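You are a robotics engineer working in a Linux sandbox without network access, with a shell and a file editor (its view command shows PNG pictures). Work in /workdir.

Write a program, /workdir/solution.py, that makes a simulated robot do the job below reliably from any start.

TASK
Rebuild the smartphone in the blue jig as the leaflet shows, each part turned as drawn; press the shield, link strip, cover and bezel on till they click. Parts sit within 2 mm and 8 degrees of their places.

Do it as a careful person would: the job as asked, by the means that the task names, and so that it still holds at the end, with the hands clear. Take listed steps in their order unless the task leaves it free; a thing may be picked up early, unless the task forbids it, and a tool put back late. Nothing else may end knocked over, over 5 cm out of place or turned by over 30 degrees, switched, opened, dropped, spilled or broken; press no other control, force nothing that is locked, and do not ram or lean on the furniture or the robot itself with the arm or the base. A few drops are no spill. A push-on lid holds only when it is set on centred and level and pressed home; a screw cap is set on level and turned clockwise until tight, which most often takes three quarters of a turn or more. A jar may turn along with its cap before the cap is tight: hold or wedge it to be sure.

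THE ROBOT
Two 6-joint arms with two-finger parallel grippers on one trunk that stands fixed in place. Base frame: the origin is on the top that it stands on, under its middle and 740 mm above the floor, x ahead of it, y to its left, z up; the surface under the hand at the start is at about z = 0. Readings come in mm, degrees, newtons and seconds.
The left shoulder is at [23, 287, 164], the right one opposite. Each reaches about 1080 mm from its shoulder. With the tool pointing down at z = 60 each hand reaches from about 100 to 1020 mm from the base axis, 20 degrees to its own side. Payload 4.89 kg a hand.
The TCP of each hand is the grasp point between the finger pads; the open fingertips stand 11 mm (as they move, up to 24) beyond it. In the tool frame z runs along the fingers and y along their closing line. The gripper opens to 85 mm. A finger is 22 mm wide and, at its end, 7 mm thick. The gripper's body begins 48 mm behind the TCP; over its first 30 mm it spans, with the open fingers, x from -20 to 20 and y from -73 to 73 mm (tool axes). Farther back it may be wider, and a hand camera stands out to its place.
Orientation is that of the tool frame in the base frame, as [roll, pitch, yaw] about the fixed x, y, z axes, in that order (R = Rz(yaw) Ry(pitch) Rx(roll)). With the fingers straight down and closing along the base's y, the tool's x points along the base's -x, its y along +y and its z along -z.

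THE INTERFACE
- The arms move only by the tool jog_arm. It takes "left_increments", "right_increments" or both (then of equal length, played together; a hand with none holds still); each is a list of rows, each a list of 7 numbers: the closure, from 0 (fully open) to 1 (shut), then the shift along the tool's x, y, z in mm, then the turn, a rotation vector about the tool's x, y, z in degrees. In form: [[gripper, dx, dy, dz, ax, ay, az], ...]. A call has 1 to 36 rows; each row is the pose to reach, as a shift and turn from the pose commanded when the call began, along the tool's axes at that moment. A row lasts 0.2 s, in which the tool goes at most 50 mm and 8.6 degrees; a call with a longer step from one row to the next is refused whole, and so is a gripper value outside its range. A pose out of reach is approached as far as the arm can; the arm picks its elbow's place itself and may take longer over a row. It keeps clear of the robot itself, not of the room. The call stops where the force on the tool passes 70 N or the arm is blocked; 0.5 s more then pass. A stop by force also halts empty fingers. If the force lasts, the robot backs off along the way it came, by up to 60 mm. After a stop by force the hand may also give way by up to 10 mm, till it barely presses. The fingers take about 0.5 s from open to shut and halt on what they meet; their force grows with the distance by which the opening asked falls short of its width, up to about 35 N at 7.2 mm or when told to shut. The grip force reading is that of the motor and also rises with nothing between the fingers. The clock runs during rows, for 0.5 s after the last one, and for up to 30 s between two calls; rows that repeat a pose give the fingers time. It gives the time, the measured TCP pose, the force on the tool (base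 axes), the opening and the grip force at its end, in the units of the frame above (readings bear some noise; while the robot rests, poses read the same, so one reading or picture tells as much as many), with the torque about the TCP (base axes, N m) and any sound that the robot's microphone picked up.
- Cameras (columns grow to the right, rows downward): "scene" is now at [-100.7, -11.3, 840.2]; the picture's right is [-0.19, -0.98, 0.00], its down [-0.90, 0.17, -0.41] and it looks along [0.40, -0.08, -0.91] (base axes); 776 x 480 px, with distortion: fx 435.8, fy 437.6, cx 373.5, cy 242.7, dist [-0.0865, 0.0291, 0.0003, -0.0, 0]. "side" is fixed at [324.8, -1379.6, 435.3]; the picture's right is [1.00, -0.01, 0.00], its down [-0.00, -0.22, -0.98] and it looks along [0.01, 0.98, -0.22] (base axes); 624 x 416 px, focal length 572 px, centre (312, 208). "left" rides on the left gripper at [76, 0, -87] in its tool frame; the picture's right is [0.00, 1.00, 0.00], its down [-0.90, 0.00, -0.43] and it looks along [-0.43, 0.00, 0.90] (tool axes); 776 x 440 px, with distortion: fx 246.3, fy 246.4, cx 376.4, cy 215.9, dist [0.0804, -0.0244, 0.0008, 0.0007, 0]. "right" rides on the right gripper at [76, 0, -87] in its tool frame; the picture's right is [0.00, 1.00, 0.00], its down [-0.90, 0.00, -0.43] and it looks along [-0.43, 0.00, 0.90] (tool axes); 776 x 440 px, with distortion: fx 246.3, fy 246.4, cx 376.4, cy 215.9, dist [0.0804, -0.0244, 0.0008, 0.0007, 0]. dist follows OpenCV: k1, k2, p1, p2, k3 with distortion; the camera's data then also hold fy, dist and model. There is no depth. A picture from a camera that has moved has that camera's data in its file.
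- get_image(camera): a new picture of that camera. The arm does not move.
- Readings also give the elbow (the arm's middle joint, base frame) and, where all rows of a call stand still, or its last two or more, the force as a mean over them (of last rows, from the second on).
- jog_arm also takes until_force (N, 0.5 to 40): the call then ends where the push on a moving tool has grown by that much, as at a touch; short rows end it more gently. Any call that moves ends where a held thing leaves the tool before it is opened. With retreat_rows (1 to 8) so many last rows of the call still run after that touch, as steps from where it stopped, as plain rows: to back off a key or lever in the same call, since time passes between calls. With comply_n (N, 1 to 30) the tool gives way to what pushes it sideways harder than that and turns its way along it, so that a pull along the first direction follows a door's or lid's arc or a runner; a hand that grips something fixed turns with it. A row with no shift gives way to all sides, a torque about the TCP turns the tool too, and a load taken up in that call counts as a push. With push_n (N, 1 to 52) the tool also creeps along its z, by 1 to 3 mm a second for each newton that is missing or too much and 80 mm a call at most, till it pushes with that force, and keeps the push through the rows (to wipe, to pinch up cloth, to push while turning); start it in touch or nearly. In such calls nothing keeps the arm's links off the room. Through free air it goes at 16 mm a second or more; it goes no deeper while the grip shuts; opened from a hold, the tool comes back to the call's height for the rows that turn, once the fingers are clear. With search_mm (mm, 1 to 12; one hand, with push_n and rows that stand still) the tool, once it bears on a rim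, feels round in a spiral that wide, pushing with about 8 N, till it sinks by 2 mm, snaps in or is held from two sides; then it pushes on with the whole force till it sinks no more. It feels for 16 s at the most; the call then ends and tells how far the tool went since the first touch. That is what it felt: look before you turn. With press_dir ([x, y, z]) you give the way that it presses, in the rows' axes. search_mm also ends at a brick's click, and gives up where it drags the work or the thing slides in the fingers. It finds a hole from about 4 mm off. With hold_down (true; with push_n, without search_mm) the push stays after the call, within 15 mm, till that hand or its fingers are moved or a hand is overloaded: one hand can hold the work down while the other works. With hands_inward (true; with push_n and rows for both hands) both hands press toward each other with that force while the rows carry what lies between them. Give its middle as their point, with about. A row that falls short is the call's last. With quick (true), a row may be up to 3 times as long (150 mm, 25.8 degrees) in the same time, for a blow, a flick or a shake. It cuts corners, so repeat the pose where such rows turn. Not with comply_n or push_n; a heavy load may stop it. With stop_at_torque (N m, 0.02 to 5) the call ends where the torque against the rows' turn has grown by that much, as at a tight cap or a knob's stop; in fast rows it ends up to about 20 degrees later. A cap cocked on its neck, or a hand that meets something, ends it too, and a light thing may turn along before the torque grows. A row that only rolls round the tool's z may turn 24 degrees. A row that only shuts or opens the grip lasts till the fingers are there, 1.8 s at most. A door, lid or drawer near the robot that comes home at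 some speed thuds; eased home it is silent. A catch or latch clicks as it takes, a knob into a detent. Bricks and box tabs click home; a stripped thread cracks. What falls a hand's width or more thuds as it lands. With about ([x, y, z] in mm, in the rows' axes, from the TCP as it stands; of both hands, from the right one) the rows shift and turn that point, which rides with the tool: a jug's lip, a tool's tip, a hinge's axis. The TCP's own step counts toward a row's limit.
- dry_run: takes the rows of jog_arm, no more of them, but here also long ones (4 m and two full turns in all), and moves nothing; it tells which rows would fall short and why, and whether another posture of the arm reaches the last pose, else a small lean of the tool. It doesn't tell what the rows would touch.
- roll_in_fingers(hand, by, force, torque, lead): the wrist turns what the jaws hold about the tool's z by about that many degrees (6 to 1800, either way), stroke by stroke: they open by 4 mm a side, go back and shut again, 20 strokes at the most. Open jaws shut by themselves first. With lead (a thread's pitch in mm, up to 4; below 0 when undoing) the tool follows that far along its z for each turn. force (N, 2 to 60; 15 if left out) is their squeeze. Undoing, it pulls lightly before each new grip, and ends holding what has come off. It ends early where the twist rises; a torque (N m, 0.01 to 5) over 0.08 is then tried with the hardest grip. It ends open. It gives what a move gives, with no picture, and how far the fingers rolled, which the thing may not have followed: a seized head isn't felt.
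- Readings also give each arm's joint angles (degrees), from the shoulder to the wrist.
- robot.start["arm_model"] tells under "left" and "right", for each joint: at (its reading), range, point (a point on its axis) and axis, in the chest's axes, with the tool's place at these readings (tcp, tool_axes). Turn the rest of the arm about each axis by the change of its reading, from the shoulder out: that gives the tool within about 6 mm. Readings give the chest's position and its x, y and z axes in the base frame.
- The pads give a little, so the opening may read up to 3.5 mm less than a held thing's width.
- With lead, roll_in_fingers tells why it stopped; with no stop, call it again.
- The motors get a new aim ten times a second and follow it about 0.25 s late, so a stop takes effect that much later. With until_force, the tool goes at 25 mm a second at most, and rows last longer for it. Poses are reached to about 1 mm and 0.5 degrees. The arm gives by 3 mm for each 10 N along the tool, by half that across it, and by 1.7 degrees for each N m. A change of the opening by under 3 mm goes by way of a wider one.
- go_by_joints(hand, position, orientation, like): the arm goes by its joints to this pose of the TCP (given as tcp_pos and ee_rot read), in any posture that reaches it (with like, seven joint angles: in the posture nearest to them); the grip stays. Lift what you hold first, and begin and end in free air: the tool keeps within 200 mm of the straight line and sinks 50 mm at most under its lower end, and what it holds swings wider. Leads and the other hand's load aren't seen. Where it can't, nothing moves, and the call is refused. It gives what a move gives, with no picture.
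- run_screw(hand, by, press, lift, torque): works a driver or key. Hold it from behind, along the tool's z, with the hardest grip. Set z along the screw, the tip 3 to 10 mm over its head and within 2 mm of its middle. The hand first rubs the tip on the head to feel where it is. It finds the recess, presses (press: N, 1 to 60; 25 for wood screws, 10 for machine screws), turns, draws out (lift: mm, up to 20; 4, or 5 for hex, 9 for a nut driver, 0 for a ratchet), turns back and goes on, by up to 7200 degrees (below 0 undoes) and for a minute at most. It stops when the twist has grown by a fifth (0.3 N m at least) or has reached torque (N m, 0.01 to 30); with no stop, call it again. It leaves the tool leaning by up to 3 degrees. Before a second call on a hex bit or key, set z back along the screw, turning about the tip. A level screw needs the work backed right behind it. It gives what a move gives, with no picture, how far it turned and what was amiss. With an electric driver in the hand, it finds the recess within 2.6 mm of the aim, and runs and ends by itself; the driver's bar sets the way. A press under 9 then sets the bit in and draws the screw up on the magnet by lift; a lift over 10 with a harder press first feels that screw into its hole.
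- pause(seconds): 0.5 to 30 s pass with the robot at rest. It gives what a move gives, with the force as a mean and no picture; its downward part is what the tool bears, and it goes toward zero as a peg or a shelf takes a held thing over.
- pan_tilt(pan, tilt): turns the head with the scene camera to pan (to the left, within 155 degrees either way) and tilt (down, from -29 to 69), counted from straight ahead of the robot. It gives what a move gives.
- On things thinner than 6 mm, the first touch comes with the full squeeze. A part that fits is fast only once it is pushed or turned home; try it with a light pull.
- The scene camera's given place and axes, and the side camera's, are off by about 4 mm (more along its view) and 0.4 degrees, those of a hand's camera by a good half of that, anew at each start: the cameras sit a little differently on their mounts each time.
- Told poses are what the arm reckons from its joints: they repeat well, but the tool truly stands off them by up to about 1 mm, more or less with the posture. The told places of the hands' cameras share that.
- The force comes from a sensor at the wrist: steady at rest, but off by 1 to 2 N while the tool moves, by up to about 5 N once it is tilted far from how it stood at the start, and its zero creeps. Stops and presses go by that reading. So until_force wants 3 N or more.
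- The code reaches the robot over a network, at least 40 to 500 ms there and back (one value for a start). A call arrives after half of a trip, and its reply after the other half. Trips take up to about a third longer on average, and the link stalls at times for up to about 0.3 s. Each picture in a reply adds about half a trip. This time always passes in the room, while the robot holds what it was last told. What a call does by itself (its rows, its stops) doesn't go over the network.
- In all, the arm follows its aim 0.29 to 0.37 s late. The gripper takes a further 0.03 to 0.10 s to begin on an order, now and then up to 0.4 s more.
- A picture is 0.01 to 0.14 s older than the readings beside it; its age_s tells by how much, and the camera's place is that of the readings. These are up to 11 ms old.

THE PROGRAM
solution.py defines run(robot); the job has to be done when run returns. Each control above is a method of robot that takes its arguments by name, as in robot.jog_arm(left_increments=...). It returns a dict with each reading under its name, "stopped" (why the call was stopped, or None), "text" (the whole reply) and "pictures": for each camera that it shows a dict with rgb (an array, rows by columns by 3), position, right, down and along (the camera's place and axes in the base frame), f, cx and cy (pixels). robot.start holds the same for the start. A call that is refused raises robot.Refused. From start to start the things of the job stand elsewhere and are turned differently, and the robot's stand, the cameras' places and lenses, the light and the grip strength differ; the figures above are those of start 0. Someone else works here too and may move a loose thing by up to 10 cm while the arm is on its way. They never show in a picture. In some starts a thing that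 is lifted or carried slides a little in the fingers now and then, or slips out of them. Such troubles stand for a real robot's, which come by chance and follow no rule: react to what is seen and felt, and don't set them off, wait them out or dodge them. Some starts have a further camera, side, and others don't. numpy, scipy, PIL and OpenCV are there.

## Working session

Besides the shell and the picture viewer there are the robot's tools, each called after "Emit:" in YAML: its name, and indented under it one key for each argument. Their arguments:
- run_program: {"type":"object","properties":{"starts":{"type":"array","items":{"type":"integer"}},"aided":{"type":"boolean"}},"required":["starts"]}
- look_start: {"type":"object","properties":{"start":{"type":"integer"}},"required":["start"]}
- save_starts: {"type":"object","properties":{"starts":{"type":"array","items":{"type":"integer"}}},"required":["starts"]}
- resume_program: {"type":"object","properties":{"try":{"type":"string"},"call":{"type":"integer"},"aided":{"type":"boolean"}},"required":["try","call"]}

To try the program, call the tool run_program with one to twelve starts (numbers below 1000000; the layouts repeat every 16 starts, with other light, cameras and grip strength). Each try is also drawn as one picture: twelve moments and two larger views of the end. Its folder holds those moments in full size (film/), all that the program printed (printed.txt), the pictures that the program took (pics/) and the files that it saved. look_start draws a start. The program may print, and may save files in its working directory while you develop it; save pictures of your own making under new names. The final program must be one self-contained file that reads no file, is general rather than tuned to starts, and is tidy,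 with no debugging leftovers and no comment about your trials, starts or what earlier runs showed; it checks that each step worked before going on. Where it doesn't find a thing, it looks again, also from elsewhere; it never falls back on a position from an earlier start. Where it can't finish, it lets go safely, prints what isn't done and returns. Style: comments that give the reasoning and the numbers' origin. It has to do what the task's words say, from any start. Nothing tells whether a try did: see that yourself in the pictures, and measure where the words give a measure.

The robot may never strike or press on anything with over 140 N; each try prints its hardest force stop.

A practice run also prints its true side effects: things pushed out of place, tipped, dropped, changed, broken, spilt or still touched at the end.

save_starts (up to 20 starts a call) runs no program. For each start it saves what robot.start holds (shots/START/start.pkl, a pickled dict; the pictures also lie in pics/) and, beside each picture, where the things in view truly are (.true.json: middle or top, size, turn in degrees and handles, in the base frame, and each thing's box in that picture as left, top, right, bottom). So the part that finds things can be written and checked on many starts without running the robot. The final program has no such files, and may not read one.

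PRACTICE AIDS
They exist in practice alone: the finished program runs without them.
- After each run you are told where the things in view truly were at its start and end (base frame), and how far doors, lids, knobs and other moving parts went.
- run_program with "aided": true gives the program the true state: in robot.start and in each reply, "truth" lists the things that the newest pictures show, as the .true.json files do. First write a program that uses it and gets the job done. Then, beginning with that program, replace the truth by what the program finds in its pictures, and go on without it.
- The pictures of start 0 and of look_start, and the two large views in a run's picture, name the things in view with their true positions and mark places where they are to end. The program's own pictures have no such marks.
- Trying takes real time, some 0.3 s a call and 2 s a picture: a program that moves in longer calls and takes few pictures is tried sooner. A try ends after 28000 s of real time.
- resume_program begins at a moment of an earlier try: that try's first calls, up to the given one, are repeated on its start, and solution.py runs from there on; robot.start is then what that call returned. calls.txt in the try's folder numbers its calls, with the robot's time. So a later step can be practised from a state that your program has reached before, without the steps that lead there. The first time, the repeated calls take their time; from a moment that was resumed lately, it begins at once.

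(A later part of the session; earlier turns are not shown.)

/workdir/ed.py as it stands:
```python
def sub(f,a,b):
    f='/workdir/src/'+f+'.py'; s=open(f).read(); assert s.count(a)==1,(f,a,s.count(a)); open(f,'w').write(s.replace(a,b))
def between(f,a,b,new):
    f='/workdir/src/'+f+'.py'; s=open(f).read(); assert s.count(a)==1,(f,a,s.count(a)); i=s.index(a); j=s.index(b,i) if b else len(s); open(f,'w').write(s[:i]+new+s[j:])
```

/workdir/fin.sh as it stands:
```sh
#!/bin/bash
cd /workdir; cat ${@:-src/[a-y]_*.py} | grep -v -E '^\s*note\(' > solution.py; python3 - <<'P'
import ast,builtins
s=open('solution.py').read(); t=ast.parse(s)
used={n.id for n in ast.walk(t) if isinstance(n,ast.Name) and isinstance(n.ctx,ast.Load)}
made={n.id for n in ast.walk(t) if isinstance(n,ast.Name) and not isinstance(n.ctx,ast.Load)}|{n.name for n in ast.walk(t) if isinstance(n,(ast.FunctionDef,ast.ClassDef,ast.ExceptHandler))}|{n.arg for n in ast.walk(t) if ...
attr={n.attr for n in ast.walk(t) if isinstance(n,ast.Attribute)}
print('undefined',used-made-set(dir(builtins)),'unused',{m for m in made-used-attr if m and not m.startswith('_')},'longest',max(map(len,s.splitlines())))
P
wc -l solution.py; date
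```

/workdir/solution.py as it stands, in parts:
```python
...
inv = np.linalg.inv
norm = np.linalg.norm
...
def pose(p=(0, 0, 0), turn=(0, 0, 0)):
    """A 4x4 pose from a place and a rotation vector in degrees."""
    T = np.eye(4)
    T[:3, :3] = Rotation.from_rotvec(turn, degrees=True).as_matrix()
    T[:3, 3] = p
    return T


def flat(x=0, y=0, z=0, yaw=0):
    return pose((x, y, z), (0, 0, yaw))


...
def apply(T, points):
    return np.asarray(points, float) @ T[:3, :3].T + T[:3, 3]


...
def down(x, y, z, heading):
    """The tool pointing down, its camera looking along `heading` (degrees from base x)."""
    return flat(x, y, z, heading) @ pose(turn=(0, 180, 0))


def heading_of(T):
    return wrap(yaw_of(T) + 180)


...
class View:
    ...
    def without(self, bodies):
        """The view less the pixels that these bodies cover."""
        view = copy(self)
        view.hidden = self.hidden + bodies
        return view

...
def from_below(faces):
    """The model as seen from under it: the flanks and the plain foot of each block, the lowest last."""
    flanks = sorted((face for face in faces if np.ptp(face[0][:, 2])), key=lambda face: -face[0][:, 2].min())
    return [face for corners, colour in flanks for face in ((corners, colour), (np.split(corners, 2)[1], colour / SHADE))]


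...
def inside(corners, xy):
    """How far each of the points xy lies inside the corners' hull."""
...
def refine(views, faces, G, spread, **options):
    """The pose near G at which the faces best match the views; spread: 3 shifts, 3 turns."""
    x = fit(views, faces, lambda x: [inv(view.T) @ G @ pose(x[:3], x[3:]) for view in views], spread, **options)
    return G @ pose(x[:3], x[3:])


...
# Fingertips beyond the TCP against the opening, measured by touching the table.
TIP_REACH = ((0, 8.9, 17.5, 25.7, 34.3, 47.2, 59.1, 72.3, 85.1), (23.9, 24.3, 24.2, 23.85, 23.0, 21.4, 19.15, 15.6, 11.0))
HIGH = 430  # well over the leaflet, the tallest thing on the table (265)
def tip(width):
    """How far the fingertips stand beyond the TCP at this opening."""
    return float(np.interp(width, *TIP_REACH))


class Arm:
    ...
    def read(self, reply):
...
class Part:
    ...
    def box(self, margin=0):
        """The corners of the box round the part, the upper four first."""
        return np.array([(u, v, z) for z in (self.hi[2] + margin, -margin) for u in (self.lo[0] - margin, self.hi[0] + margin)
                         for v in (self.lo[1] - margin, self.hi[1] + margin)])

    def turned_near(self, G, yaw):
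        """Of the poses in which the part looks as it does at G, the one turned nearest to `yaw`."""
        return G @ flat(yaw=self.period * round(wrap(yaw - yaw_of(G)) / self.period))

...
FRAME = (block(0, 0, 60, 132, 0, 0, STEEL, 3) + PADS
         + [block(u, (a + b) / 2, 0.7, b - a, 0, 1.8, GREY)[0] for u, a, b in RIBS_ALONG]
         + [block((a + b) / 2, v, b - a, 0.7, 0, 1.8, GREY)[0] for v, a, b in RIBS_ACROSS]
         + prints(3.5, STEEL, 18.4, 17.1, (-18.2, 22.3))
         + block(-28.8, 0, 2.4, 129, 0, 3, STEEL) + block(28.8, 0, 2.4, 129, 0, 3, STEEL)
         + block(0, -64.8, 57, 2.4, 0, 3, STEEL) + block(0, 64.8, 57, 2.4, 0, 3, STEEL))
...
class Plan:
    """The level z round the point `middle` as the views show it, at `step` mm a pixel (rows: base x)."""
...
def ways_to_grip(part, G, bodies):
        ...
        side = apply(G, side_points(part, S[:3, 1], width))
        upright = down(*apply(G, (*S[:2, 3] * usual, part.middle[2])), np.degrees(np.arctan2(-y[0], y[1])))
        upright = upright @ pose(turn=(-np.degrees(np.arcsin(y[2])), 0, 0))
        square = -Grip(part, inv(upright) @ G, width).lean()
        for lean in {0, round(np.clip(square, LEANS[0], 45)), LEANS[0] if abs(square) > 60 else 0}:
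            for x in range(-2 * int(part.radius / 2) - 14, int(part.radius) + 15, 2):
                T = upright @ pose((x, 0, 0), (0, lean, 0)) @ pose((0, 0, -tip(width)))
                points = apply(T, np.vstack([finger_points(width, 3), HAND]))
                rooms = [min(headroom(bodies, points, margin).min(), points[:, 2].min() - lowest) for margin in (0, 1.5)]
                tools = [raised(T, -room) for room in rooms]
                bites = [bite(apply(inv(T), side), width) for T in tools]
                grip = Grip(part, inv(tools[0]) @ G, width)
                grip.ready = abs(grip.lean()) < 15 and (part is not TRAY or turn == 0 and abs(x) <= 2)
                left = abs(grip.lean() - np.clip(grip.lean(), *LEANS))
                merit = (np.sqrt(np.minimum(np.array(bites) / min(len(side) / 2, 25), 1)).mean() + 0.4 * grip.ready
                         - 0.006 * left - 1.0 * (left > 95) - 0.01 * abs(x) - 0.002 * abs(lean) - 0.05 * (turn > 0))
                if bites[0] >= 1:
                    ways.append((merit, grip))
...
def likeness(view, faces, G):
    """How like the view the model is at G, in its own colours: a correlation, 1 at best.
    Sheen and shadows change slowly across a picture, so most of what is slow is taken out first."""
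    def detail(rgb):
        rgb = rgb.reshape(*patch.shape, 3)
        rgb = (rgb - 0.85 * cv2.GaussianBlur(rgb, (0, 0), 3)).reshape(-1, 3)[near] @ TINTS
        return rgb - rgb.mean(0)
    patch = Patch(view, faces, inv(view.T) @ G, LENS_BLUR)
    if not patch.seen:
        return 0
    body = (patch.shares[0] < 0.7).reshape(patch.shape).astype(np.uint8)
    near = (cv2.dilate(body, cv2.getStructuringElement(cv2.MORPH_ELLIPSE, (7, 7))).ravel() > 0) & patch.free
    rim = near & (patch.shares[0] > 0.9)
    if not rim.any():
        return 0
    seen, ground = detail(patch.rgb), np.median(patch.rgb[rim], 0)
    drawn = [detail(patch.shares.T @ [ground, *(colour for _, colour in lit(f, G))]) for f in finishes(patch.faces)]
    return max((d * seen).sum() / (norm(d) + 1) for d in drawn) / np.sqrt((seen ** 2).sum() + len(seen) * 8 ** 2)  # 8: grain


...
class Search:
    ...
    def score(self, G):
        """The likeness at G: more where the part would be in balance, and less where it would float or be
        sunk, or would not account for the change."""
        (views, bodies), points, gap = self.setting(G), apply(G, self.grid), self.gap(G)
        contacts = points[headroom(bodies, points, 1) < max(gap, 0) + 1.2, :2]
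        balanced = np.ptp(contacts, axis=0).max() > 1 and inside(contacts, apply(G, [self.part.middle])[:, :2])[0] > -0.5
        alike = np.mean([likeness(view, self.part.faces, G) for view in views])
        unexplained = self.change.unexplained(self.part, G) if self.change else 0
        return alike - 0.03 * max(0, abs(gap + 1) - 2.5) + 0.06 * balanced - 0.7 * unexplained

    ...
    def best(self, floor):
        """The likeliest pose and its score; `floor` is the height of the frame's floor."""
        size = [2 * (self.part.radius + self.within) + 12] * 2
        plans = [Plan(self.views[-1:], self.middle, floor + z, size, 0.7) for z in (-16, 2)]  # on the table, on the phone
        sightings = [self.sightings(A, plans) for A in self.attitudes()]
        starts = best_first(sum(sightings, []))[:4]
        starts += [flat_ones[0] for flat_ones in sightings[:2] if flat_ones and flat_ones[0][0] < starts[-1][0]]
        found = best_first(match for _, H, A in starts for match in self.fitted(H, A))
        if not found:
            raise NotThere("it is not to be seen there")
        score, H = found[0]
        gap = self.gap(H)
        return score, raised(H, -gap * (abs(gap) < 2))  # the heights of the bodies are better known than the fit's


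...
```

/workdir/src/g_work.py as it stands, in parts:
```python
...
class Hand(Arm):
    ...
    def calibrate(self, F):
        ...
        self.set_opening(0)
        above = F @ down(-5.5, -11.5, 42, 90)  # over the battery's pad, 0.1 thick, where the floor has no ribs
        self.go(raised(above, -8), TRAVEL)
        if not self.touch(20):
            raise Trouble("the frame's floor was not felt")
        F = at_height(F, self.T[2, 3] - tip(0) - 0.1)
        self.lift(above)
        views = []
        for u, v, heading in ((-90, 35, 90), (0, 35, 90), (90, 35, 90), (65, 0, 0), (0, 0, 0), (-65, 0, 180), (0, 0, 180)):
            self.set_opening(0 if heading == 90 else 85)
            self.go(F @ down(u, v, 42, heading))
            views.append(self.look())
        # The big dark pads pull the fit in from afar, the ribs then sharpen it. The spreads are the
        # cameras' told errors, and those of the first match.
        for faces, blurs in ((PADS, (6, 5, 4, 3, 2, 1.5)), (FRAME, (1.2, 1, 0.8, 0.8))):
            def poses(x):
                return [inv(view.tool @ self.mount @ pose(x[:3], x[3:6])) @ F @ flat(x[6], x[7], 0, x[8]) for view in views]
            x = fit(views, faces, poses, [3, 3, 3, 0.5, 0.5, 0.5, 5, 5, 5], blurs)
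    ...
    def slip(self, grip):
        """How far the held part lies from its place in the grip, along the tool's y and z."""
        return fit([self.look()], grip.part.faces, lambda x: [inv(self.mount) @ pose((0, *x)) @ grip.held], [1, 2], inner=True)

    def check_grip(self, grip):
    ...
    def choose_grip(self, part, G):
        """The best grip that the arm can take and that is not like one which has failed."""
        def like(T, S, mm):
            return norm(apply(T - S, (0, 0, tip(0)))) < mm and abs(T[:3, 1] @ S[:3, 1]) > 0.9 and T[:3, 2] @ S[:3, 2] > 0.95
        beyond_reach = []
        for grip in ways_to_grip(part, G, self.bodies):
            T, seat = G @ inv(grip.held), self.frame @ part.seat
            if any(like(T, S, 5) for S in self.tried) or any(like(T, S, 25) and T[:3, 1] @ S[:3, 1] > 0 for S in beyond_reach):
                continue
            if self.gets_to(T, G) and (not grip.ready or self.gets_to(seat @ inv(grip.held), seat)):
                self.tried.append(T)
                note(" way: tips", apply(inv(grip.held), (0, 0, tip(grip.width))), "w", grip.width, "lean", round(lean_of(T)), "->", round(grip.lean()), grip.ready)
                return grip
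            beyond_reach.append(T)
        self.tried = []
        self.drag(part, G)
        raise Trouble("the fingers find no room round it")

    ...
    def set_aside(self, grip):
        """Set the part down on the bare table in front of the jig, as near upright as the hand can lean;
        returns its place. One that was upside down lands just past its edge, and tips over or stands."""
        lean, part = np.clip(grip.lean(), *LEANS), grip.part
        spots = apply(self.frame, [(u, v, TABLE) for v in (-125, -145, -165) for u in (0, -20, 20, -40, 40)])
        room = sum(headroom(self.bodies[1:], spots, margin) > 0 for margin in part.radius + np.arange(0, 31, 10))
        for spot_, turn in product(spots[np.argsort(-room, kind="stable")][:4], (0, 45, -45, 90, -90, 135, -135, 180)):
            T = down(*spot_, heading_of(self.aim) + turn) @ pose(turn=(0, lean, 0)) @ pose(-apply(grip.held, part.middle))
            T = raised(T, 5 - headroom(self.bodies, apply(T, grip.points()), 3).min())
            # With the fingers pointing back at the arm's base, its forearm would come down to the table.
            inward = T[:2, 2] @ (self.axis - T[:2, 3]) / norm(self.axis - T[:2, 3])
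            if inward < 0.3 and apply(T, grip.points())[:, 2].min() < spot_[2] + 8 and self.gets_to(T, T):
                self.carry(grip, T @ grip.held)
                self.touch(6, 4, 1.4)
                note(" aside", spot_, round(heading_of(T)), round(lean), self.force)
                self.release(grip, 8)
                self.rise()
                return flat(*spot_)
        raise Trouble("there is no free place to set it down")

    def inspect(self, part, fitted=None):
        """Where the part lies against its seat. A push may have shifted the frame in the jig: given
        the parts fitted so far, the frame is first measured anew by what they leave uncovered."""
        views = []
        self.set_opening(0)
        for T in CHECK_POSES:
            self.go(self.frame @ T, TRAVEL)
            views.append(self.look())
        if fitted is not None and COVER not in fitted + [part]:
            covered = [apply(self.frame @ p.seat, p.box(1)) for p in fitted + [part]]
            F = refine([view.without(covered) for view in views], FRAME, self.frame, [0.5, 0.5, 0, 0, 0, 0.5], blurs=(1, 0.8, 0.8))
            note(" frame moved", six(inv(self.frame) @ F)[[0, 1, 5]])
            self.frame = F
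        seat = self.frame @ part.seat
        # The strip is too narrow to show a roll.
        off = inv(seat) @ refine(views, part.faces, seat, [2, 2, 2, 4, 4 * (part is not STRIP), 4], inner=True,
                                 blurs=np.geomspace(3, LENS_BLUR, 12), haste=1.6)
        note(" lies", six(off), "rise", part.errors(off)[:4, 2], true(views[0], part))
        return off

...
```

```bash
cd /workdir && python3 - <<'P'
from ed import *
sub('c_fit','''    return [face for corners, colour in flanks for face in ((corners''','''    return [face for corners, colour in flanks
            for face in ((corners''')
sub('d_arm','''85.1), (23.9''','''85.1),
             (23.9''')
between('e_parts','''        return np.array([(u, v, z) for z in (self.hi[2]''','''    def turned_near''','''        lo, hi = self.lo - margin, self.hi + margin
        return np.array([(u, v, z) for z in (hi[2], -margin) for u in (lo[0], hi[0]) for v in (lo[1], hi[1])])

''')
sub('f_grip','''points[:, 2].min() - lowest) for margin in (0, 1.5)]''','''points[:, 2].min() - lowest)
                         for margin in (0, 1.5)]''')
sub('f_lying','''    return max((d * seen).sum() / (norm(d) + 1) for d in drawn) / np.sqrt((seen ** 2).sum() + len(seen) * 8 ** 2)  # 8: grain''','''    spread = np.sqrt((seen ** 2).sum() + len(seen) * 8 ** 2)  # 8: mere grain
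    return max((d * seen).sum() / (norm(d) + 1) for d in drawn) / spread''')
sub('f_lying','''        balanced = np.ptp(contacts, axis=0).max() > 1 and inside(contacts, apply(G, [self.part.middle])[:, :2])[0] > -0.5''','''        middle = apply(G, [self.part.middle])[:, :2]
        balanced = np.ptp(contacts, axis=0).max() > 1 and inside(contacts, middle)[0] > -0.5''')
sub('f_lying','''        plans = [Plan(self.views[-1:], self.middle, floor + z, size, 0.7) for z in (-16, 2)]  # on the table, on the phone''','''        plans = [Plan(self.views[-1:], self.middle, floor + z, size, 0.7) for z in (-16, 2)]  # on a mat, on the phone''')
sub('g_work','''(90, 35, 90), (65, 0, 0), (0''','''(90, 35, 90),
                              (65, 0, 0), (0''')
sub('g_work','''                return [inv(view.tool @ self.mount @ pose(x[:3], x[3:6])) @ F @ flat(x[6], x[7], 0, x[8]) for view in views]''','''                mount = self.mount @ pose(x[:3], x[3:6])
                return [inv(view.tool @ mount) @ F @ flat(x[6], x[7], 0, x[8]) for view in views]''')
sub('g_work','''@ grip.held], [1, 2], inner=True)''','''@ grip.held],
                   [1, 2], inner=True)''')
sub('g_work','''            return norm(apply(T - S, (0, 0, tip(0)))) < mm and abs(T[:3, 1] @ S[:3, 1]) > 0.9 and T[:3, 2] @ S[:3, 2] > 0.95''','''            parallel = abs(T[:3, 1] @ S[:3, 1]) > 0.9 and T[:3, 2] @ S[:3, 2] > 0.95
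            return parallel and norm(apply(T - S, (0, 0, tip(0)))) < mm''')
sub('g_work','''            if any(like(T, S, 5) for S in self.tried) or any(like(T, S, 25) and T[:3, 1] @ S[:3, 1] > 0 for S in beyond_reach):
                continue''','''            failed = any(like(T, S, 5) for S in self.tried)
            if failed or any(like(T, S, 25) and T[:3, 1] @ S[:3, 1] > 0 for S in beyond_reach):
                continue''')
sub('g_work','''            T = down(*spot_, heading_of(self.aim) + turn) @ pose(turn=(0, lean, 0)) @ pose(-apply(grip.held, part.middle))''','''            T = down(*place, heading_of(self.aim) + turn) @ pose(turn=(0, lean, 0))
            T = T @ pose(-apply(grip.held, part.middle))''')
s=open('src/g_work.py').read().replace('spot_','place'); open('src/g_work.py','w').write(s)
sub('g_work','''            F = refine([view.without(covered) for view in views], FRAME, self.frame, [0.5, 0.5, 0, 0, 0, 0.5], blurs=(1, 0.8, 0.8))''','''            F = refine([view.without(covered) for view in views], FRAME, self.frame, [0.5, 0.5, 0, 0, 0, 0.5],
                       blurs=(1, 0.8, 0.8))''')
P
./fin.sh; cp solution.py old/final_a.py
```

```text
undefined set() unused {'run'} longest 120
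1598 solution.py
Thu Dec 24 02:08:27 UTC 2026
```

Emit:
run_program:
  starts: [400,401,402,403,404,405,406,407,408,409,410,411]

```text
start 400: the program ran to its end; ended at 786 s after 521 calls; force stops 0; side effects: none; picture: runs/039_start400/film.png
truly, at the start (base frame, mm): large camera middle [285.0, 204.0, 16.0], turned -56.0 degrees; small camera middle [219.0, 167.0, 16.0], turned -60.0 degrees; selfie camera middle [255.0, 123.0, 15.0], turned -56.0 degrees; flash module middle [283.0, 74.0, 15.0], turned -65.0 degrees; earpiece middle [340.0, 107.0, 15.0], turned -59.0 degrees; loudspeaker middle [231.0, -352.0, 15.0], turned -82.0 degrees; headphone socket middle [252.0, -278.0, 15.0], turned -88.0 degrees; flat battery middle [372.0, -245.0, 15.0], turned -81.0 degrees; charging board middle [185.0, -291.0, 15.0], turned -84.0 degrees; logic board middle [313.0, 155.0, 15.0], turned -56.0 degrees; sim tray middle [161.0, 58.0, 14.0], turned -60.0 degrees; steel shield middle [229.0, 43.0, 14.0], turned -60.0 degrees; link strip middle [278.0, -226.0, 14.0], turned -85.0 degrees; back cover middle [345.0, -342.0, 15.0], turned -85.0 degrees; camera bezel middle [148.0, 126.0, 15.0], turned -60.0 degrees; yellow phone middle [509.0, 295.0, 31.0], turned -90.0 degrees
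truly, at the end (base frame, mm): large camera middle [383.0, -61.0, 26.0], turned -90.0 degrees; small camera middle [366.0, -61.0, 26.0], turned -90.0 degrees; selfie camera middle [384.0, -76.0, 25.0], turned -90.0 degrees; flash module middle [371.0, -76.0, 25.0], turned -90.0 degrees; earpiece middle [385.0, -95.0, 25.0], turned -89.0 degrees; loudspeaker middle [284.0, -81.0, 25.0], turned -90.0 degrees; flat battery middle [315.0, -74.0, 25.0], turned -90.0 degrees; charging board middle [270.0, -87.0, 25.0], turned -90.0 degrees; logic board middle [359.0, -90.0, 25.0], turned -90.0 degrees; sim tray middle [349.0, -59.0, 24.0], turned -90.0 degrees; steel shield middle [352.0, -85.0, 27.0], turned -89.0 degrees; link strip middle [308.0, -102.0, 27.0], turned -90.0 degrees; back cover middle [327.0, -80.0, 28.0], turned -90.0 degrees; camera bezel middle [374.0, -68.0, 31.0], turned -90.0 degrees; parts rest middle [236.0, 112.0, 7.0], turned -60.0 degrees; smartphone frame middle [327.0, -80.0, 23.0], turned -90.0 degrees
The phone is rebuilt.

start 401: the program ran to its end; ended at 1044 s after 628 calls; force stops 0; side effects: none; picture: runs/039_start401/film.png
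truly, at the start (base frame, mm): large camera middle [373.0, 182.0, 16.0], turned -89.0 degrees; small camera middle [297.0, 186.0, 16.0], turned -93.0 degrees; selfie camera middle [304.0, 130.0, 15.0], turned -88.0 degrees; flash module middle [301.0, 74.0, 15.0], turned -97.0 degrees; earpiece middle [366.0, 70.0, 15.0], turned -92.0 degrees; loudspeaker middle [201.0, -271.0, 15.0], turned -110.0 degrees; headphone socket middle [255.0, -216.0, 15.0], turned -116.0 degrees; flat battery middle [376.0, -243.0, 15.0], turned -109.0 degrees; charging board middle [190.0, -195.0, 15.0], turned -113.0 degrees; logic board middle [369.0, 126.0, 15.0], turned -89.0 degrees; sim tray middle [189.0, 127.0, 14.0], turned -93.0 degrees; steel shield middle [239.0, 77.0, 14.0], turned -93.0 degrees; link strip middle [302.0, -182.0, 14.0], turned -113.0 degrees; back cover middle [306.0, -316.0, 15.0], turned -113.0 degrees; camera bezel middle [215.0, 191.0, 15.0], turned -93.0 degrees; smartphone leaflet middle [572.0, -22.0, 133.0], turned -91.0 degrees
truly, at the end (base frame, mm): large camera middle [333.0, -11.0, 26.0], turned -89.0 degrees; small camera middle [317.0, -11.0, 26.0], turned -90.0 degrees; selfie camera middle [335.0, -26.0, 25.0], turned -91.0 degrees; flash module middle [321.0, -26.0, 25.0], turned -89.0 degrees; earpiece middle [336.0, -46.0, 25.0], turned -90.0 degrees; loudspeaker middle [235.0, -31.0, 25.0], turned -90.0 degrees; headphone socket middle [221.0, -9.0, 25.0], turned -90.0 degrees; flat battery middle [266.0, -25.0, 25.0], turned -90.0 degrees; charging board middle [220.0, -37.0, 25.0], turned -90.0 degrees; logic board middle [309.0, -40.0, 25.0], turned -90.0 degrees; sim tray middle [299.0, -10.0, 24.0], turned -90.0 degrees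; steel shield middle [302.0, -35.0, 27.0], turned -90.0 degrees; link strip middle [259.0, -52.0, 27.0], turned -89.0 degrees; back cover middle [277.0, -30.0, 28.0], turned -90.0 degrees; camera bezel middle [325.0, -18.0, 31.0], turned -90.0 degrees; smartphone frame middle [277.0, -30.0, 23.0], turned -90.0 degrees
SIM tray: it does not go into its slot
The phone is rebuilt.

start 402: the program ran to its end; ended at 947 s after 605 calls; force stops 0; side effects: none; picture: runs/039_start402/film.png
truly, at the start (base frame, mm): large camera middle [287.0, 188.0, 16.0], turned -86.0 degrees; small camera middle [211.0, 188.0, 16.0], turned -90.0 degrees; selfie camera middle [221.0, 132.0, 15.0], turned -85.0 degrees; flash module middle [221.0, 76.0, 15.0], turned -94.0 degrees; earpiece middle [287.0, 76.0, 15.0], turned -89.0 degrees; vibration motor middle [208.0, -205.0, 15.0], turned -78.0 degrees; loudspeaker middle [144.0, -293.0, 15.0], turned -74.0 degrees; headphone socket middle [155.0, -217.0, 15.0], turned -81.0 degrees; flat battery middle [269.0, -169.0, 15.0], turned -74.0 degrees; charging board middle [90.0, -238.0, 15.0], turned -77.0 degrees; logic board middle [287.0, 132.0, 15.0], turned -86.0 degrees; sim tray middle [107.0, 123.0, 14.0], turned -90.0 degrees; steel shield middle [159.0, 76.0, 14.0], turned -90.0 degrees; link strip middle [173.0, -162.0, 14.0], turned -77.0 degrees; back cover middle [255.0, -268.0, 15.0], turned -77.0 degrees; camera bezel middle [129.0, 188.0, 15.0], turned -90.0 degrees
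truly, at the end (base frame, mm): large camera middle [333.0, -11.0, 26.0], turned -90.0 degrees; small camera middle [316.0, -11.0, 26.0], turned -90.0 degrees; selfie camera middle [335.0, -26.0, 25.0], turned -88.0 degrees; flash module middle [322.0, -26.0, 25.0], turned -90.0 degrees; earpiece middle [335.0, -45.0, 25.0], turned -90.0 degrees; loudspeaker middle [235.0, -32.0, 25.0], turned -91.0 degrees; headphone socket middle [221.0, -9.0, 25.0], turned -90.0 degrees; flat battery middle [266.0, -25.0, 25.0], turned -90.0 degrees; charging board middle [220.0, -37.0, 25.0], turned -90.0 degrees; logic board middle [309.0, -40.0, 25.0], turned -90.0 degrees; sim tray middle [299.0, -10.0, 24.0], turned -90.0 degrees; steel shield middle [302.0, -35.0, 27.0], turned -90.0 degrees; link strip middle [259.0, -52.0, 27.0], turned -89.0 degrees; back cover middle [277.0, -30.0, 28.0], turned -90.0 degrees; camera bezel middle [325.0, -18.0, 31.0], turned -90.0 degrees; smartphone leaflet middle [506.0, -52.0, 133.0], turned -89.0 degrees
charging board: the left hand was stopped: stopped in row 8 (left hand): the held thing left the tool; the commanded pose is now the measured one
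charging board: it is not in the fingers
The phone is rebuilt.

start 403: the program ran to its end; ended at 959 s after 553 calls; force stops 0; side effects: none; picture: runs/039_start403/film.png
truly, at the start (base frame, mm): large camera middle [346.0, 138.0, 16.0], turned -99.0 degrees; small camera middle [272.0, 155.0, 16.0], turned -103.0 degrees; selfie camera middle [269.0, 99.0, 15.0], turned -98.0 degrees; flash module middle [256.0, 44.0, 15.0], turned -107.0 degrees; earpiece middle [320.0, 29.0, 15.0], turned -102.0 degrees; vibration motor middle [299.0, -267.0, 15.0], turned -99.0 degrees; loudspeaker middle [208.0, -327.0, 15.0], turned -95.0 degrees; headphone socket middle [246.0, -260.0, 15.0], turned -101.0 degrees; flat battery middle [370.0, -255.0, 15.0], turned -94.0 degrees; charging board middle [177.0, -256.0, 15.0], turned -98.0 degrees; logic board middle [333.0, 84.0, 15.0], turned -99.0 degrees; sim tray middle [156.0, 115.0, 14.0], turned -103.0 degrees; steel shield middle [196.0, 58.0, 14.0], turned -103.0 degrees; link strip middle [282.0, -214.0, 14.0], turned -98.0 degrees; back cover middle [321.0, -343.0, 15.0], turned -98.0 degrees; camera bezel middle [192.0, 174.0, 15.0], turned -103.0 degrees
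truly, at the end (base frame, mm): large camera middle [382.0, -61.0, 26.0], turned -91.0 degrees; earpiece middle [385.0, -95.0, 25.0], turned -90.0 degrees; vibration motor middle [284.0, -59.0, 25.0], turned -92.0 degrees; loudspeaker middle [284.0, -81.0, 25.0], turned -90.0 degrees; headphone socket middle [271.0, -59.0, 25.0], turned -90.0 degrees; flat battery middle [316.0, -75.0, 25.0], turned -90.0 degrees; charging board middle [271.0, -87.0, 25.0], turned -90.0 degrees; logic board middle [359.0, -90.0, 25.0], turned -90.0 degrees; sim tray middle [349.0, -60.0, 24.0], turned -90.0 degrees; steel shield middle [352.0, -85.0, 27.0], turned -90.0 degrees; link strip middle [308.0, -102.0, 27.0], turned -90.0 degrees; back cover middle [327.0, -80.0, 28.0], turned -90.0 degrees; camera bezel middle [374.0, -68.0, 31.0], turned -90.0 degrees; parts rest middle [247.0, 104.0, 7.0], turned -103.0 degrees; smartphone frame middle [327.0, -80.0, 23.0], turned -90.0 degrees
small camera: the left hand was stopped: stopped in row 10 (left hand): the held thing left the tool; the commanded pose is now the measured one
back cover: the left hand was stopped: stopped in row 9 (left hand): the held thing left the tool; the commanded pose is now the measured one
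The phone is rebuilt.

start 404: the program ran to its end; ended at 766 s after 534 calls; force stops 0; side effects: none; picture: runs/039_start404/film.png
truly, at the start (base frame, mm): large camera middle [277.0, 226.0, 16.0], turned -83.0 degrees; small camera middle [201.0, 223.0, 16.0], turned -87.0 degrees; selfie camera middle [214.0, 167.0, 15.0], turned -83.0 degrees; flash module middle [216.0, 111.0, 15.0], turned -92.0 degrees; earpiece middle [282.0, 114.0, 15.0], turned -87.0 degrees; vibration motor middle [280.0, -221.0, 15.0], turned -79.0 degrees; loudspeaker middle [214.0, -308.0, 15.0], turned -75.0 degrees; headphone socket middle [227.0, -232.0, 15.0], turned -81.0 degrees; flat battery middle [342.0, -185.0, 15.0], turned -75.0 degrees; charging board middle [162.0, -251.0, 15.0], turned -78.0 degrees; logic board middle [280.0, 170.0, 15.0], turned -84.0 degrees; sim tray middle [100.0, 153.0, 14.0], turned -88.0 degrees; steel shield middle [154.0, 109.0, 14.0], turned -88.0 degrees; link strip middle [246.0, -177.0, 14.0], turned -78.0 degrees; back cover middle [326.0, -285.0, 15.0], turned -78.0 degrees; camera bezel middle [119.0, 219.0, 15.0], turned -88.0 degrees
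truly, at the end (base frame, mm): large camera middle [332.0, -11.0, 26.0], turned -90.0 degrees; small camera middle [316.0, -11.0, 26.0], turned -90.0 degrees; selfie camera middle [335.0, -26.0, 25.0], turned -91.0 degrees; flash module middle [321.0, -26.0, 25.0], turned -88.0 degrees; earpiece middle [334.0, -45.0, 25.0], turned -90.0 degrees; vibration motor middle [234.0, -9.0, 25.0], turned -93.0 degrees; loudspeaker middle [235.0, -31.0, 25.0], turned -89.0 degrees; headphone socket middle [221.0, -9.0, 25.0], turned -90.0 degrees; flat battery middle [266.0, -25.0, 25.0], turned -90.0 degrees; charging board middle [220.0, -37.0, 25.0], turned -90.0 degrees; logic board middle [309.0, -40.0, 25.0], turned -90.0 degrees; sim tray middle [299.0, -10.0, 24.0], turned -90.0 degrees; steel shield middle [302.0, -35.0, 27.0], turned -89.0 degrees; link strip middle [258.0, -52.0, 27.0], turned -89.0 degrees; back cover middle [277.0, -30.0, 28.0], turned -90.0 degrees; camera bezel middle [324.0, -17.0, 31.0], turned -90.0 degrees
The phone is rebuilt.

start 405: the program ran to its end; ended at 707 s after 515 calls; force stops 0; side effects: none; picture: runs/039_start405/film.png
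truly, at the start (base frame, mm): large camera middle [389.0, 172.0, 16.0], turned -84.0 degrees; small camera middle [313.0, 169.0, 16.0], turned -88.0 degrees; selfie camera middle [325.0, 114.0, 15.0], turned -83.0 degrees; flash module middle [327.0, 58.0, 15.0], turned -92.0 degrees; earpiece middle [393.0, 60.0, 15.0], turned -87.0 degrees; vibration motor middle [284.0, -214.0, 15.0], turned -73.0 degrees; loudspeaker middle [230.0, -308.0, 15.0], turned -68.0 degrees; headphone socket middle [233.0, -231.0, 15.0], turned -75.0 degrees; flat battery middle [341.0, -171.0, 15.0], turned -68.0 degrees; charging board middle [171.0, -259.0, 15.0], turned -71.0 degrees; logic board middle [391.0, 116.0, 15.0], turned -84.0 degrees; sim tray middle [212.0, 101.0, 14.0], turned -88.0 degrees; steel shield middle [265.0, 56.0, 14.0], turned -88.0 degrees; link strip middle [245.0, -174.0, 14.0], turned -71.0 degrees; back cover middle [338.0, -272.0, 15.0], turned -71.0 degrees; camera bezel middle [231.0, 167.0, 15.0], turned -88.0 degrees
truly, at the end (base frame, mm): large camera middle [332.0, -11.0, 26.0], turned -88.0 degrees; small camera middle [316.0, -12.0, 26.0], turned -90.0 degrees; earpiece middle [334.0, -45.0, 25.0], turned -89.0 degrees; vibration motor middle [235.0, -9.0, 25.0], turned -92.0 degrees; loudspeaker middle [234.0, -31.0, 25.0], turned -90.0 degrees; headphone socket middle [220.0, -9.0, 25.0], turned -89.0 degrees; flat battery middle [266.0, -25.0, 25.0], turned -90.0 degrees; charging board middle [221.0, -37.0, 25.0], turned -90.0 degrees; logic board middle [308.0, -40.0, 25.0], turned -90.0 degrees; sim tray middle [299.0, -10.0, 24.0], turned -90.0 degrees; steel shield middle [302.0, -35.0, 27.0], turned -90.0 degrees; link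 strip middle [258.0, -52.0, 27.0], turned -90.0 degrees; back cover middle [277.0, -30.0, 28.0], turned -90.0 degrees; camera bezel middle [324.0, -17.0, 31.0], turned -90.0 degrees; smartphone frame middle [277.0, -30.0, 23.0], turned -90.0 degrees; parts rest middle [303.0, 113.0, 7.0], turned -88.0 degrees
charging board: it is not in the fingers
The phone is rebuilt.

start 406: the program ran to its end; ended at 871 s after 513 calls; force stops 0; side effects: none; picture: runs/039_start406/film.png
truly, at the start (base frame, mm): large camera middle [432.0, 161.0, 16.0], turned -85.0 degrees; small camera middle [356.0, 160.0, 16.0], turned -90.0 degrees; selfie camera middle [366.0, 104.0, 15.0], turned -85.0 degrees; flash module middle [366.0, 48.0, 15.0], turned -94.0 degrees; earpiece middle [432.0, 49.0, 15.0], turned -89.0 degrees; loudspeaker middle [220.0, -322.0, 15.0], turned -103.0 degrees; headphone socket middle [267.0, -261.0, 15.0], turned -109.0 degrees; flat battery middle [390.0, -273.0, 15.0], turned -102.0 degrees; charging board middle [200.0, -248.0, 15.0], turned -106.0 degrees; logic board middle [432.0, 105.0, 15.0], turned -86.0 degrees; sim tray middle [252.0, 95.0, 14.0], turned -90.0 degrees; steel shield middle [304.0, 48.0, 14.0], turned -90.0 degrees; link strip middle [310.0, -221.0, 14.0], turned -106.0 degrees; back cover middle [330.0, -354.0, 15.0], turned -106.0 degrees; camera bezel middle [274.0, 160.0, 15.0], turned -90.0 degrees; smartphone leaflet middle [620.0, -20.0, 133.0], turned -88.0 degrees
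truly, at the end (base frame, mm): large camera middle [382.0, -61.0, 26.0], turned -89.0 degrees; small camera middle [366.0, -61.0, 26.0], turned -90.0 degrees; selfie camera middle [385.0, -76.0, 25.0], turned -89.0 degrees; flash module middle [371.0, -76.0, 25.0], turned -89.0 degrees; earpiece middle [385.0, -96.0, 25.0], turned -90.0 degrees; loudspeaker middle [284.0, -81.0, 25.0], turned -89.0 degrees; headphone socket middle [270.0, -59.0, 25.0], turned -88.0 degrees; flat battery middle [316.0, -75.0, 25.0], turned -90.0 degrees; charging board middle [270.0, -86.0, 25.0], turned -90.0 degrees; logic board middle [359.0, -90.0, 25.0], turned -90.0 degrees; sim tray middle [349.0, -59.0, 24.0], turned -90.0 degrees; steel shield middle [352.0, -85.0, 27.0], turned -90.0 degrees; link strip middle [308.0, -102.0, 27.0], turned -90.0 degrees; back cover middle [327.0, -80.0, 28.0], turned -90.0 degrees; camera bezel middle [374.0, -68.0, 31.0], turned -90.0 degrees; parts rest middle [344.0, 104.0, 7.0], turned -90.0 degrees
The phone is rebuilt.

start 407: the program ran to its end; ended at 935 s after 567 calls; force stops 0; side effects: none; picture: runs/039_start407/film.png
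truly, at the start (base frame, mm): large camera middle [293.0, 185.0, 16.0], turned -60.0 degrees; small camera middle [225.0, 152.0, 16.0], turned -64.0 degrees; selfie camera middle [258.0, 106.0, 15.0], turned -60.0 degrees; flash module middle [282.0, 56.0, 15.0], turned -69.0 degrees; earpiece middle [342.0, 84.0, 15.0], turned -63.0 degrees; loudspeaker middle [277.0, -353.0, 15.0], turned -59.0 degrees; headphone socket middle [268.0, -276.0, 15.0], turned -66.0 degrees; flat battery middle [366.0, -200.0, 15.0], turned -59.0 degrees; charging board middle [211.0, -313.0, 15.0], turned -62.0 degrees; logic board middle [318.0, 135.0, 15.0], turned -60.0 degrees; sim tray middle [159.0, 49.0, 14.0], turned -64.0 degrees; steel shield middle [226.0, 29.0, 14.0], turned -64.0 degrees; link strip middle [272.0, -218.0, 14.0], turned -62.0 degrees; back cover middle [378.0, -300.0, 15.0], turned -62.0 degrees; camera bezel middle [151.0, 117.0, 15.0], turned -64.0 degrees; yellow phone middle [509.0, 295.0, 31.0], turned -90.0 degrees
truly, at the end (base frame, mm): large camera middle [382.0, -61.0, 26.0], turned -91.0 degrees; small camera middle [366.0, -61.0, 26.0], turned -91.0 degrees; selfie camera middle [384.0, -76.0, 25.0], turned -91.0 degrees; flash module middle [371.0, -76.0, 25.0], turned -90.0 degrees; earpiece middle [385.0, -96.0, 25.0], turned -90.0 degrees; loudspeaker middle [285.0, -81.0, 25.0], turned -90.0 degrees; flat battery middle [316.0, -75.0, 25.0], turned -90.0 degrees; charging board middle [270.0, -87.0, 25.0], turned -90.0 degrees; logic board middle [359.0, -90.0, 25.0], turned -90.0 degrees; sim tray middle [350.0, -60.0, 24.0], turned -90.0 degrees; steel shield middle [352.0, -85.0, 27.0], turned -90.0 degrees; link strip middle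 [309.0, -102.0, 27.0], turned -90.0 degrees; back cover middle [327.0, -80.0, 28.0], turned -90.0 degrees; camera bezel middle [375.0, -67.0, 31.0], turned -90.0 degrees; parts rest middle [238.0, 97.0, 7.0], turned -64.0 degrees; smartphone frame middle [327.0, -80.0, 23.0], turned -90.0 degrees
The phone is rebuilt.

start 408: the program ran to its end; ended at 819 s after 521 calls; force stops 0; side effects: none; picture: runs/039_start408/film.png
truly, at the start (base frame, mm): large camera middle [326.0, 237.0, 16.0], turned -62.0 degrees; small camera middle [256.0, 207.0, 16.0], turned -67.0 degrees; selfie camera middle [287.0, 160.0, 15.0], turned -62.0 degrees; flash module middle [309.0, 108.0, 15.0], turned -71.0 degrees; earpiece middle [370.0, 134.0, 15.0], turned -66.0 degrees; loudspeaker middle [124.0, -286.0, 15.0], turned -65.0 degrees; headphone socket middle [123.0, -209.0, 15.0], turned -71.0 degrees; flat battery middle [227.0, -142.0, 15.0], turned -64.0 degrees; charging board middle [62.0, -240.0, 15.0], turned -67.0 degrees; logic board middle [348.0, 186.0, 15.0], turned -63.0 degrees; sim tray middle [186.0, 106.0, 14.0], turned -67.0 degrees; steel shield middle [252.0, 84.0, 14.0], turned -67.0 degrees; link strip middle [131.0, -151.0, 14.0], turned -68.0 degrees; back cover middle [230.0, -242.0, 15.0], turned -68.0 degrees; camera bezel middle [180.0, 175.0, 15.0], turned -67.0 degrees; smartphone leaflet middle [567.0, -29.0, 133.0], turned -87.0 degrees
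truly, at the end (base frame, mm): large camera middle [332.0, -11.0, 26.0], turned -91.0 degrees; small camera middle [316.0, -11.0, 26.0], turned -90.0 degrees; selfie camera middle [334.0, -26.0, 25.0], turned -90.0 degrees; flash module middle [322.0, -26.0, 25.0], turned -90.0 degrees; earpiece middle [335.0, -45.0, 25.0], turned -90.0 degrees; loudspeaker middle [235.0, -32.0, 25.0], turned -90.0 degrees; flat battery middle [266.0, -24.0, 25.0], turned -90.0 degrees; charging board middle [220.0, -37.0, 25.0], turned -90.0 degrees; logic board middle [309.0, -40.0, 25.0], turned -90.0 degrees; sim tray middle [299.0, -9.0, 24.0], turned -90.0 degrees; steel shield middle [302.0, -34.0, 27.0], turned -90.0 degrees; link strip middle [258.0, -52.0, 27.0], turned -90.0 degrees; back cover middle [277.0, -30.0, 28.0], turned -90.0 degrees; camera bezel middle [325.0, -17.0, 31.0], turned -90.0 degrees; smartphone frame middle [277.0, -30.0, 23.0], turned -90.0 degrees; parts rest middle [267.0, 151.0, 7.0], turned -67.0 degrees
The phone is rebuilt.

start 409: the program ran to its end; ended at 881 s after 561 calls; force stops 0; side effects: none; picture: runs/039_start409/film.png
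truly, at the start (base frame, mm): large camera middle [391.0, 175.0, 16.0], turned -87.0 degrees; small camera middle [315.0, 176.0, 16.0], turned -91.0 degrees; selfie camera middle [324.0, 120.0, 15.0], turned -86.0 degrees; flash module middle [322.0, 64.0, 15.0], turned -95.0 degrees; earpiece middle [388.0, 63.0, 15.0], turned -90.0 degrees; loudspeaker middle [93.0, -248.0, 15.0], turned -102.0 degrees; headphone socket middle [138.0, -186.0, 15.0], turned -108.0 degrees; flat battery middle [262.0, -195.0, 15.0], turned -101.0 degrees; charging board middle [71.0, -174.0, 15.0], turned -104.0 degrees; logic board middle [390.0, 119.0, 15.0], turned -87.0 degrees; sim tray middle [209.0, 113.0, 14.0], turned -91.0 degrees; steel shield middle [261.0, 65.0, 14.0], turned -91.0 degrees; link strip middle [180.0, -145.0, 14.0], turned -105.0 degrees; back cover middle [203.0, -277.0, 15.0], turned -105.0 degrees; camera bezel middle [233.0, 178.0, 15.0], turned -91.0 degrees; yellow phone middle [459.0, 345.0, 31.0], turned -90.0 degrees
truly, at the end (base frame, mm): large camera middle [332.0, -11.0, 26.0], turned -89.0 degrees; small camera middle [316.0, -11.0, 26.0], turned -90.0 degrees; selfie camera middle [334.0, -26.0, 25.0], turned -90.0 degrees; flash module middle [322.0, -26.0, 25.0], turned -90.0 degrees; earpiece middle [335.0, -45.0, 25.0], turned -90.0 degrees; loudspeaker middle [235.0, -31.0, 25.0], turned -90.0 degrees; flat battery middle [266.0, -25.0, 25.0], turned -90.0 degrees; charging board middle [221.0, -37.0, 25.0], turned -90.0 degrees; logic board middle [309.0, -40.0, 25.0], turned -90.0 degrees; sim tray middle [299.0, -10.0, 24.0], turned -90.0 degrees; steel shield middle [302.0, -35.0, 27.0], turned -90.0 degrees; link strip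 middle [258.0, -52.0, 27.0], turned -90.0 degrees; back cover middle [277.0, -30.0, 28.0], turned -90.0 degrees; camera bezel middle [325.0, -18.0, 31.0], turned -90.0 degrees; smartphone frame middle [277.0, -30.0, 23.0], turned -90.0 degrees; parts rest middle [302.0, 120.0, 7.0], turned -91.0 degrees
The phone is rebuilt.

start 410: the program ran to its end; ended at 865 s after 532 calls; force stops 0; side effects: none; picture: runs/039_start410/film.png
truly, at the start (base frame, mm): large camera middle [336.0, 206.0, 16.0], turned -82.0 degrees; small camera middle [260.0, 201.0, 16.0], turned -86.0 degrees; selfie camera middle [274.0, 146.0, 15.0], turned -81.0 degrees; flash module middle [278.0, 90.0, 15.0], turned -90.0 degrees; earpiece middle [344.0, 95.0, 15.0], turned -85.0 degrees; vibration motor middle [355.0, -225.0, 15.0], turned -95.0 degrees; loudspeaker middle [269.0, -293.0, 15.0], turned -90.0 degrees; headphone socket middle [301.0, -222.0, 15.0], turned -97.0 degrees; flat battery middle [424.0, -207.0, 15.0], turned -90.0 degrees; charging board middle [232.0, -224.0, 15.0], turned -93.0 degrees; logic board middle [340.0, 151.0, 15.0], turned -82.0 degrees; sim tray middle [161.0, 129.0, 14.0], turned -86.0 degrees; steel shield middle [216.0, 86.0, 14.0], turned -86.0 degrees; link strip middle [334.0, -174.0, 14.0], turned -93.0 degrees; back cover middle [382.0, -299.0, 15.0], turned -93.0 degrees; camera bezel middle [178.0, 195.0, 15.0], turned -86.0 degrees
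truly, at the end (base frame, mm): large camera middle [382.0, -11.0, 26.0], turned -90.0 degrees; small camera middle [367.0, -11.0, 26.0], turned -91.0 degrees; selfie camera middle [385.0, -26.0, 25.0], turned -90.0 degrees; flash module middle [372.0, -26.0, 25.0], turned -90.0 degrees; earpiece middle [385.0, -46.0, 25.0], turned -90.0 degrees; loudspeaker middle [285.0, -31.0, 25.0], turned -90.0 degrees; headphone socket middle [271.0, -9.0, 25.0], turned -89.0 degrees; flat battery middle [316.0, -25.0, 25.0], turned -90.0 degrees; charging board middle [271.0, -37.0, 25.0], turned -90.0 degrees; logic board middle [359.0, -40.0, 25.0], turned -90.0 degrees; sim tray middle [349.0, -10.0, 24.0], turned -90.0 degrees; steel shield middle [352.0, -35.0, 27.0], turned -90.0 degrees; link strip middle [309.0, -52.0, 27.0], turned -90.0 degrees; back cover middle [327.0, -30.0, 28.0], turned -90.0 degrees; camera bezel middle [375.0, -18.0, 31.0], turned -90.0 degrees; smartphone frame middle [327.0, -30.0, 23.0], turned -90.0 degrees
steel shield: the left hand was stopped: stopped in row 12 (left hand): the held thing left the tool; the commanded pose is now the measured one
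The phone is rebuilt.

start 411: the program ran to its end; ended at 1497 s after 921 calls; force stops 0; side effects: none; picture: runs/039_start411/film.png
truly, at the start (base frame, mm): large camera middle [353.0, 223.0, 16.0], turned -93.0 degrees; small camera middle [278.0, 233.0, 16.0], turned -97.0 degrees; selfie camera middle [280.0, 176.0, 15.0], turned -93.0 degrees; flash module middle [273.0, 121.0, 15.0], turned -102.0 degrees; earpiece middle [339.0, 112.0, 15.0], turned -96.0 degrees; loudspeaker middle [171.0, -273.0, 15.0], turned -88.0 degrees; headphone socket middle [201.0, -201.0, 15.0], turned -94.0 degrees; flat battery middle [323.0, -182.0, 15.0], turned -87.0 degrees; charging board middle [132.0, -206.0, 15.0], turned -91.0 degrees; logic board middle [346.0, 168.0, 15.0], turned -93.0 degrees; sim tray middle [166.0, 182.0, 14.0], turned -97.0 degrees; steel shield middle [212.0, 129.0, 14.0], turned -97.0 degrees; link strip middle [232.0, -152.0, 14.0], turned -91.0 degrees; back cover middle [285.0, -275.0, 15.0], turned -91.0 degrees; camera bezel middle [196.0, 243.0, 15.0], turned -97.0 degrees; smartphone leaflet middle [540.0, 21.0, 133.0], turned -99.0 degrees
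truly, at the end (base frame, mm): large camera middle [333.0, -11.0, 26.0], turned -90.0 degrees; small camera middle [317.0, -11.0, 26.0], turned -89.0 degrees; selfie camera middle [335.0, -25.0, 25.0], turned -90.0 degrees; flash module middle [321.0, -26.0, 25.0], turned -91.0 degrees; earpiece middle [335.0, -45.0, 25.0], turned -90.0 degrees; vibration motor middle [235.0, -9.0, 25.0], turned -94.0 degrees; loudspeaker middle [235.0, -31.0, 25.0], turned -90.0 degrees; headphone socket middle [221.0, -9.0, 25.0], turned -89.0 degrees; flat battery middle [266.0, -25.0, 25.0], turned -90.0 degrees; charging board middle [221.0, -37.0, 25.0], turned -90.0 degrees; logic board middle [309.0, -40.0, 25.0], turned -90.0 degrees; sim tray middle [166.0, 182.0, 14.0], turned -97.0 degrees; steel shield middle [144.0, -39.0, 1.0], turned -42.0 degrees; link strip middle [232.0, -152.0, 14.0], turned -91.0 degrees; back cover middle [285.0, -275.0, 15.0], turned -91.0 degrees; camera bezel middle [196.0, 243.0, 15.0], turned -97.0 degrees
steel shield: the left hand was stopped: stopped in row 17 (left hand): the arm was blocked (forearm on something outside); the commanded pose is now the measured one
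steel shield: the right hand was stopped: stopped in row 8 (right hand): the held thing left the tool; the commanded pose is now the measured one
steel shield: it is not in the fingers
steel shield: it is not in the fingers
Stopped: the steel shield could not be fitted. Not fitted: steel shield, link strip, back cover, camera bezel, SIM tray
```

```bash
cd /workdir && ls runs/039_start411 runs/039_start411/film && head -c 600 runs/039_start411/calls.txt && echo && grep -n -i -E "blocked|left the tool" runs/039_start411/calls.txt | cut -c1-200; ls runs/039_start411/pics | tail -150 | grep png | tr '\n' ' ' | cut -c1-400
```

```text
runs/039_start411:
calls.txt
film
film.png
pics
printed.txt
solution.py

runs/039_start411/film:
00_0s.png
01_46s.png
02_108s.png
03_157s.png
04_245s.png
05_343s.png
06_525s.png
07_744s.png
08_923s.png
09_1083s.png
10_1334s.png
11_1497s.png
1 0.9 s go_by_joints
2 3.6 s jog_arm
3 10.5 s jog_arm
4 11.3 s go_by_joints
5 15.0 s jog_arm
6 21.9 s jog_arm
7 23.1 s pan_tilt
8 23.1 s get_image
9 32.4 s jog_arm
10 34.1 s jog_arm
11 38.0 s jog_arm
12 38.1 s get_image
13 42.3 s jog_arm
14 46.4 s jog_arm
15 47.4 s jog_arm
16 48.3 s go_by_joints
17 50.2 s jog_arm
18 50.3 s get_image
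19 52.2 s jog_arm
20 52.2 s get_image
21 54.1 s jog_arm
22 54.2 s get_image
23 57.9 s jog_arm
24 58.0 s get_image
25 59.7 s jog_arm
26 59.8 s get_image
27 65.7 s jog_arm
28 65.8 s get_image
29 67.5 s jog_arm
30 67.5 s get_image
31 75.7 s jog_arm
32 83.7 s jog_arm
3
670_left.png 672_left.png 678_left.png 680_left.png 682_left.png 688_left.png 692_left.png 699_left.png 706_left.png 708_left.png 710_left.png 716_left.png 718_left.png 721_left.png 727_left.png 729_left.png 731_left.png 737_left.png 739_left.png 741_left.png 748_left.png 753_left.png 760_left.png 767_left.png 769_left.png 771_left.png 777_left.png 779_left.png 781_left.png 791_left.png 798_left.p
```

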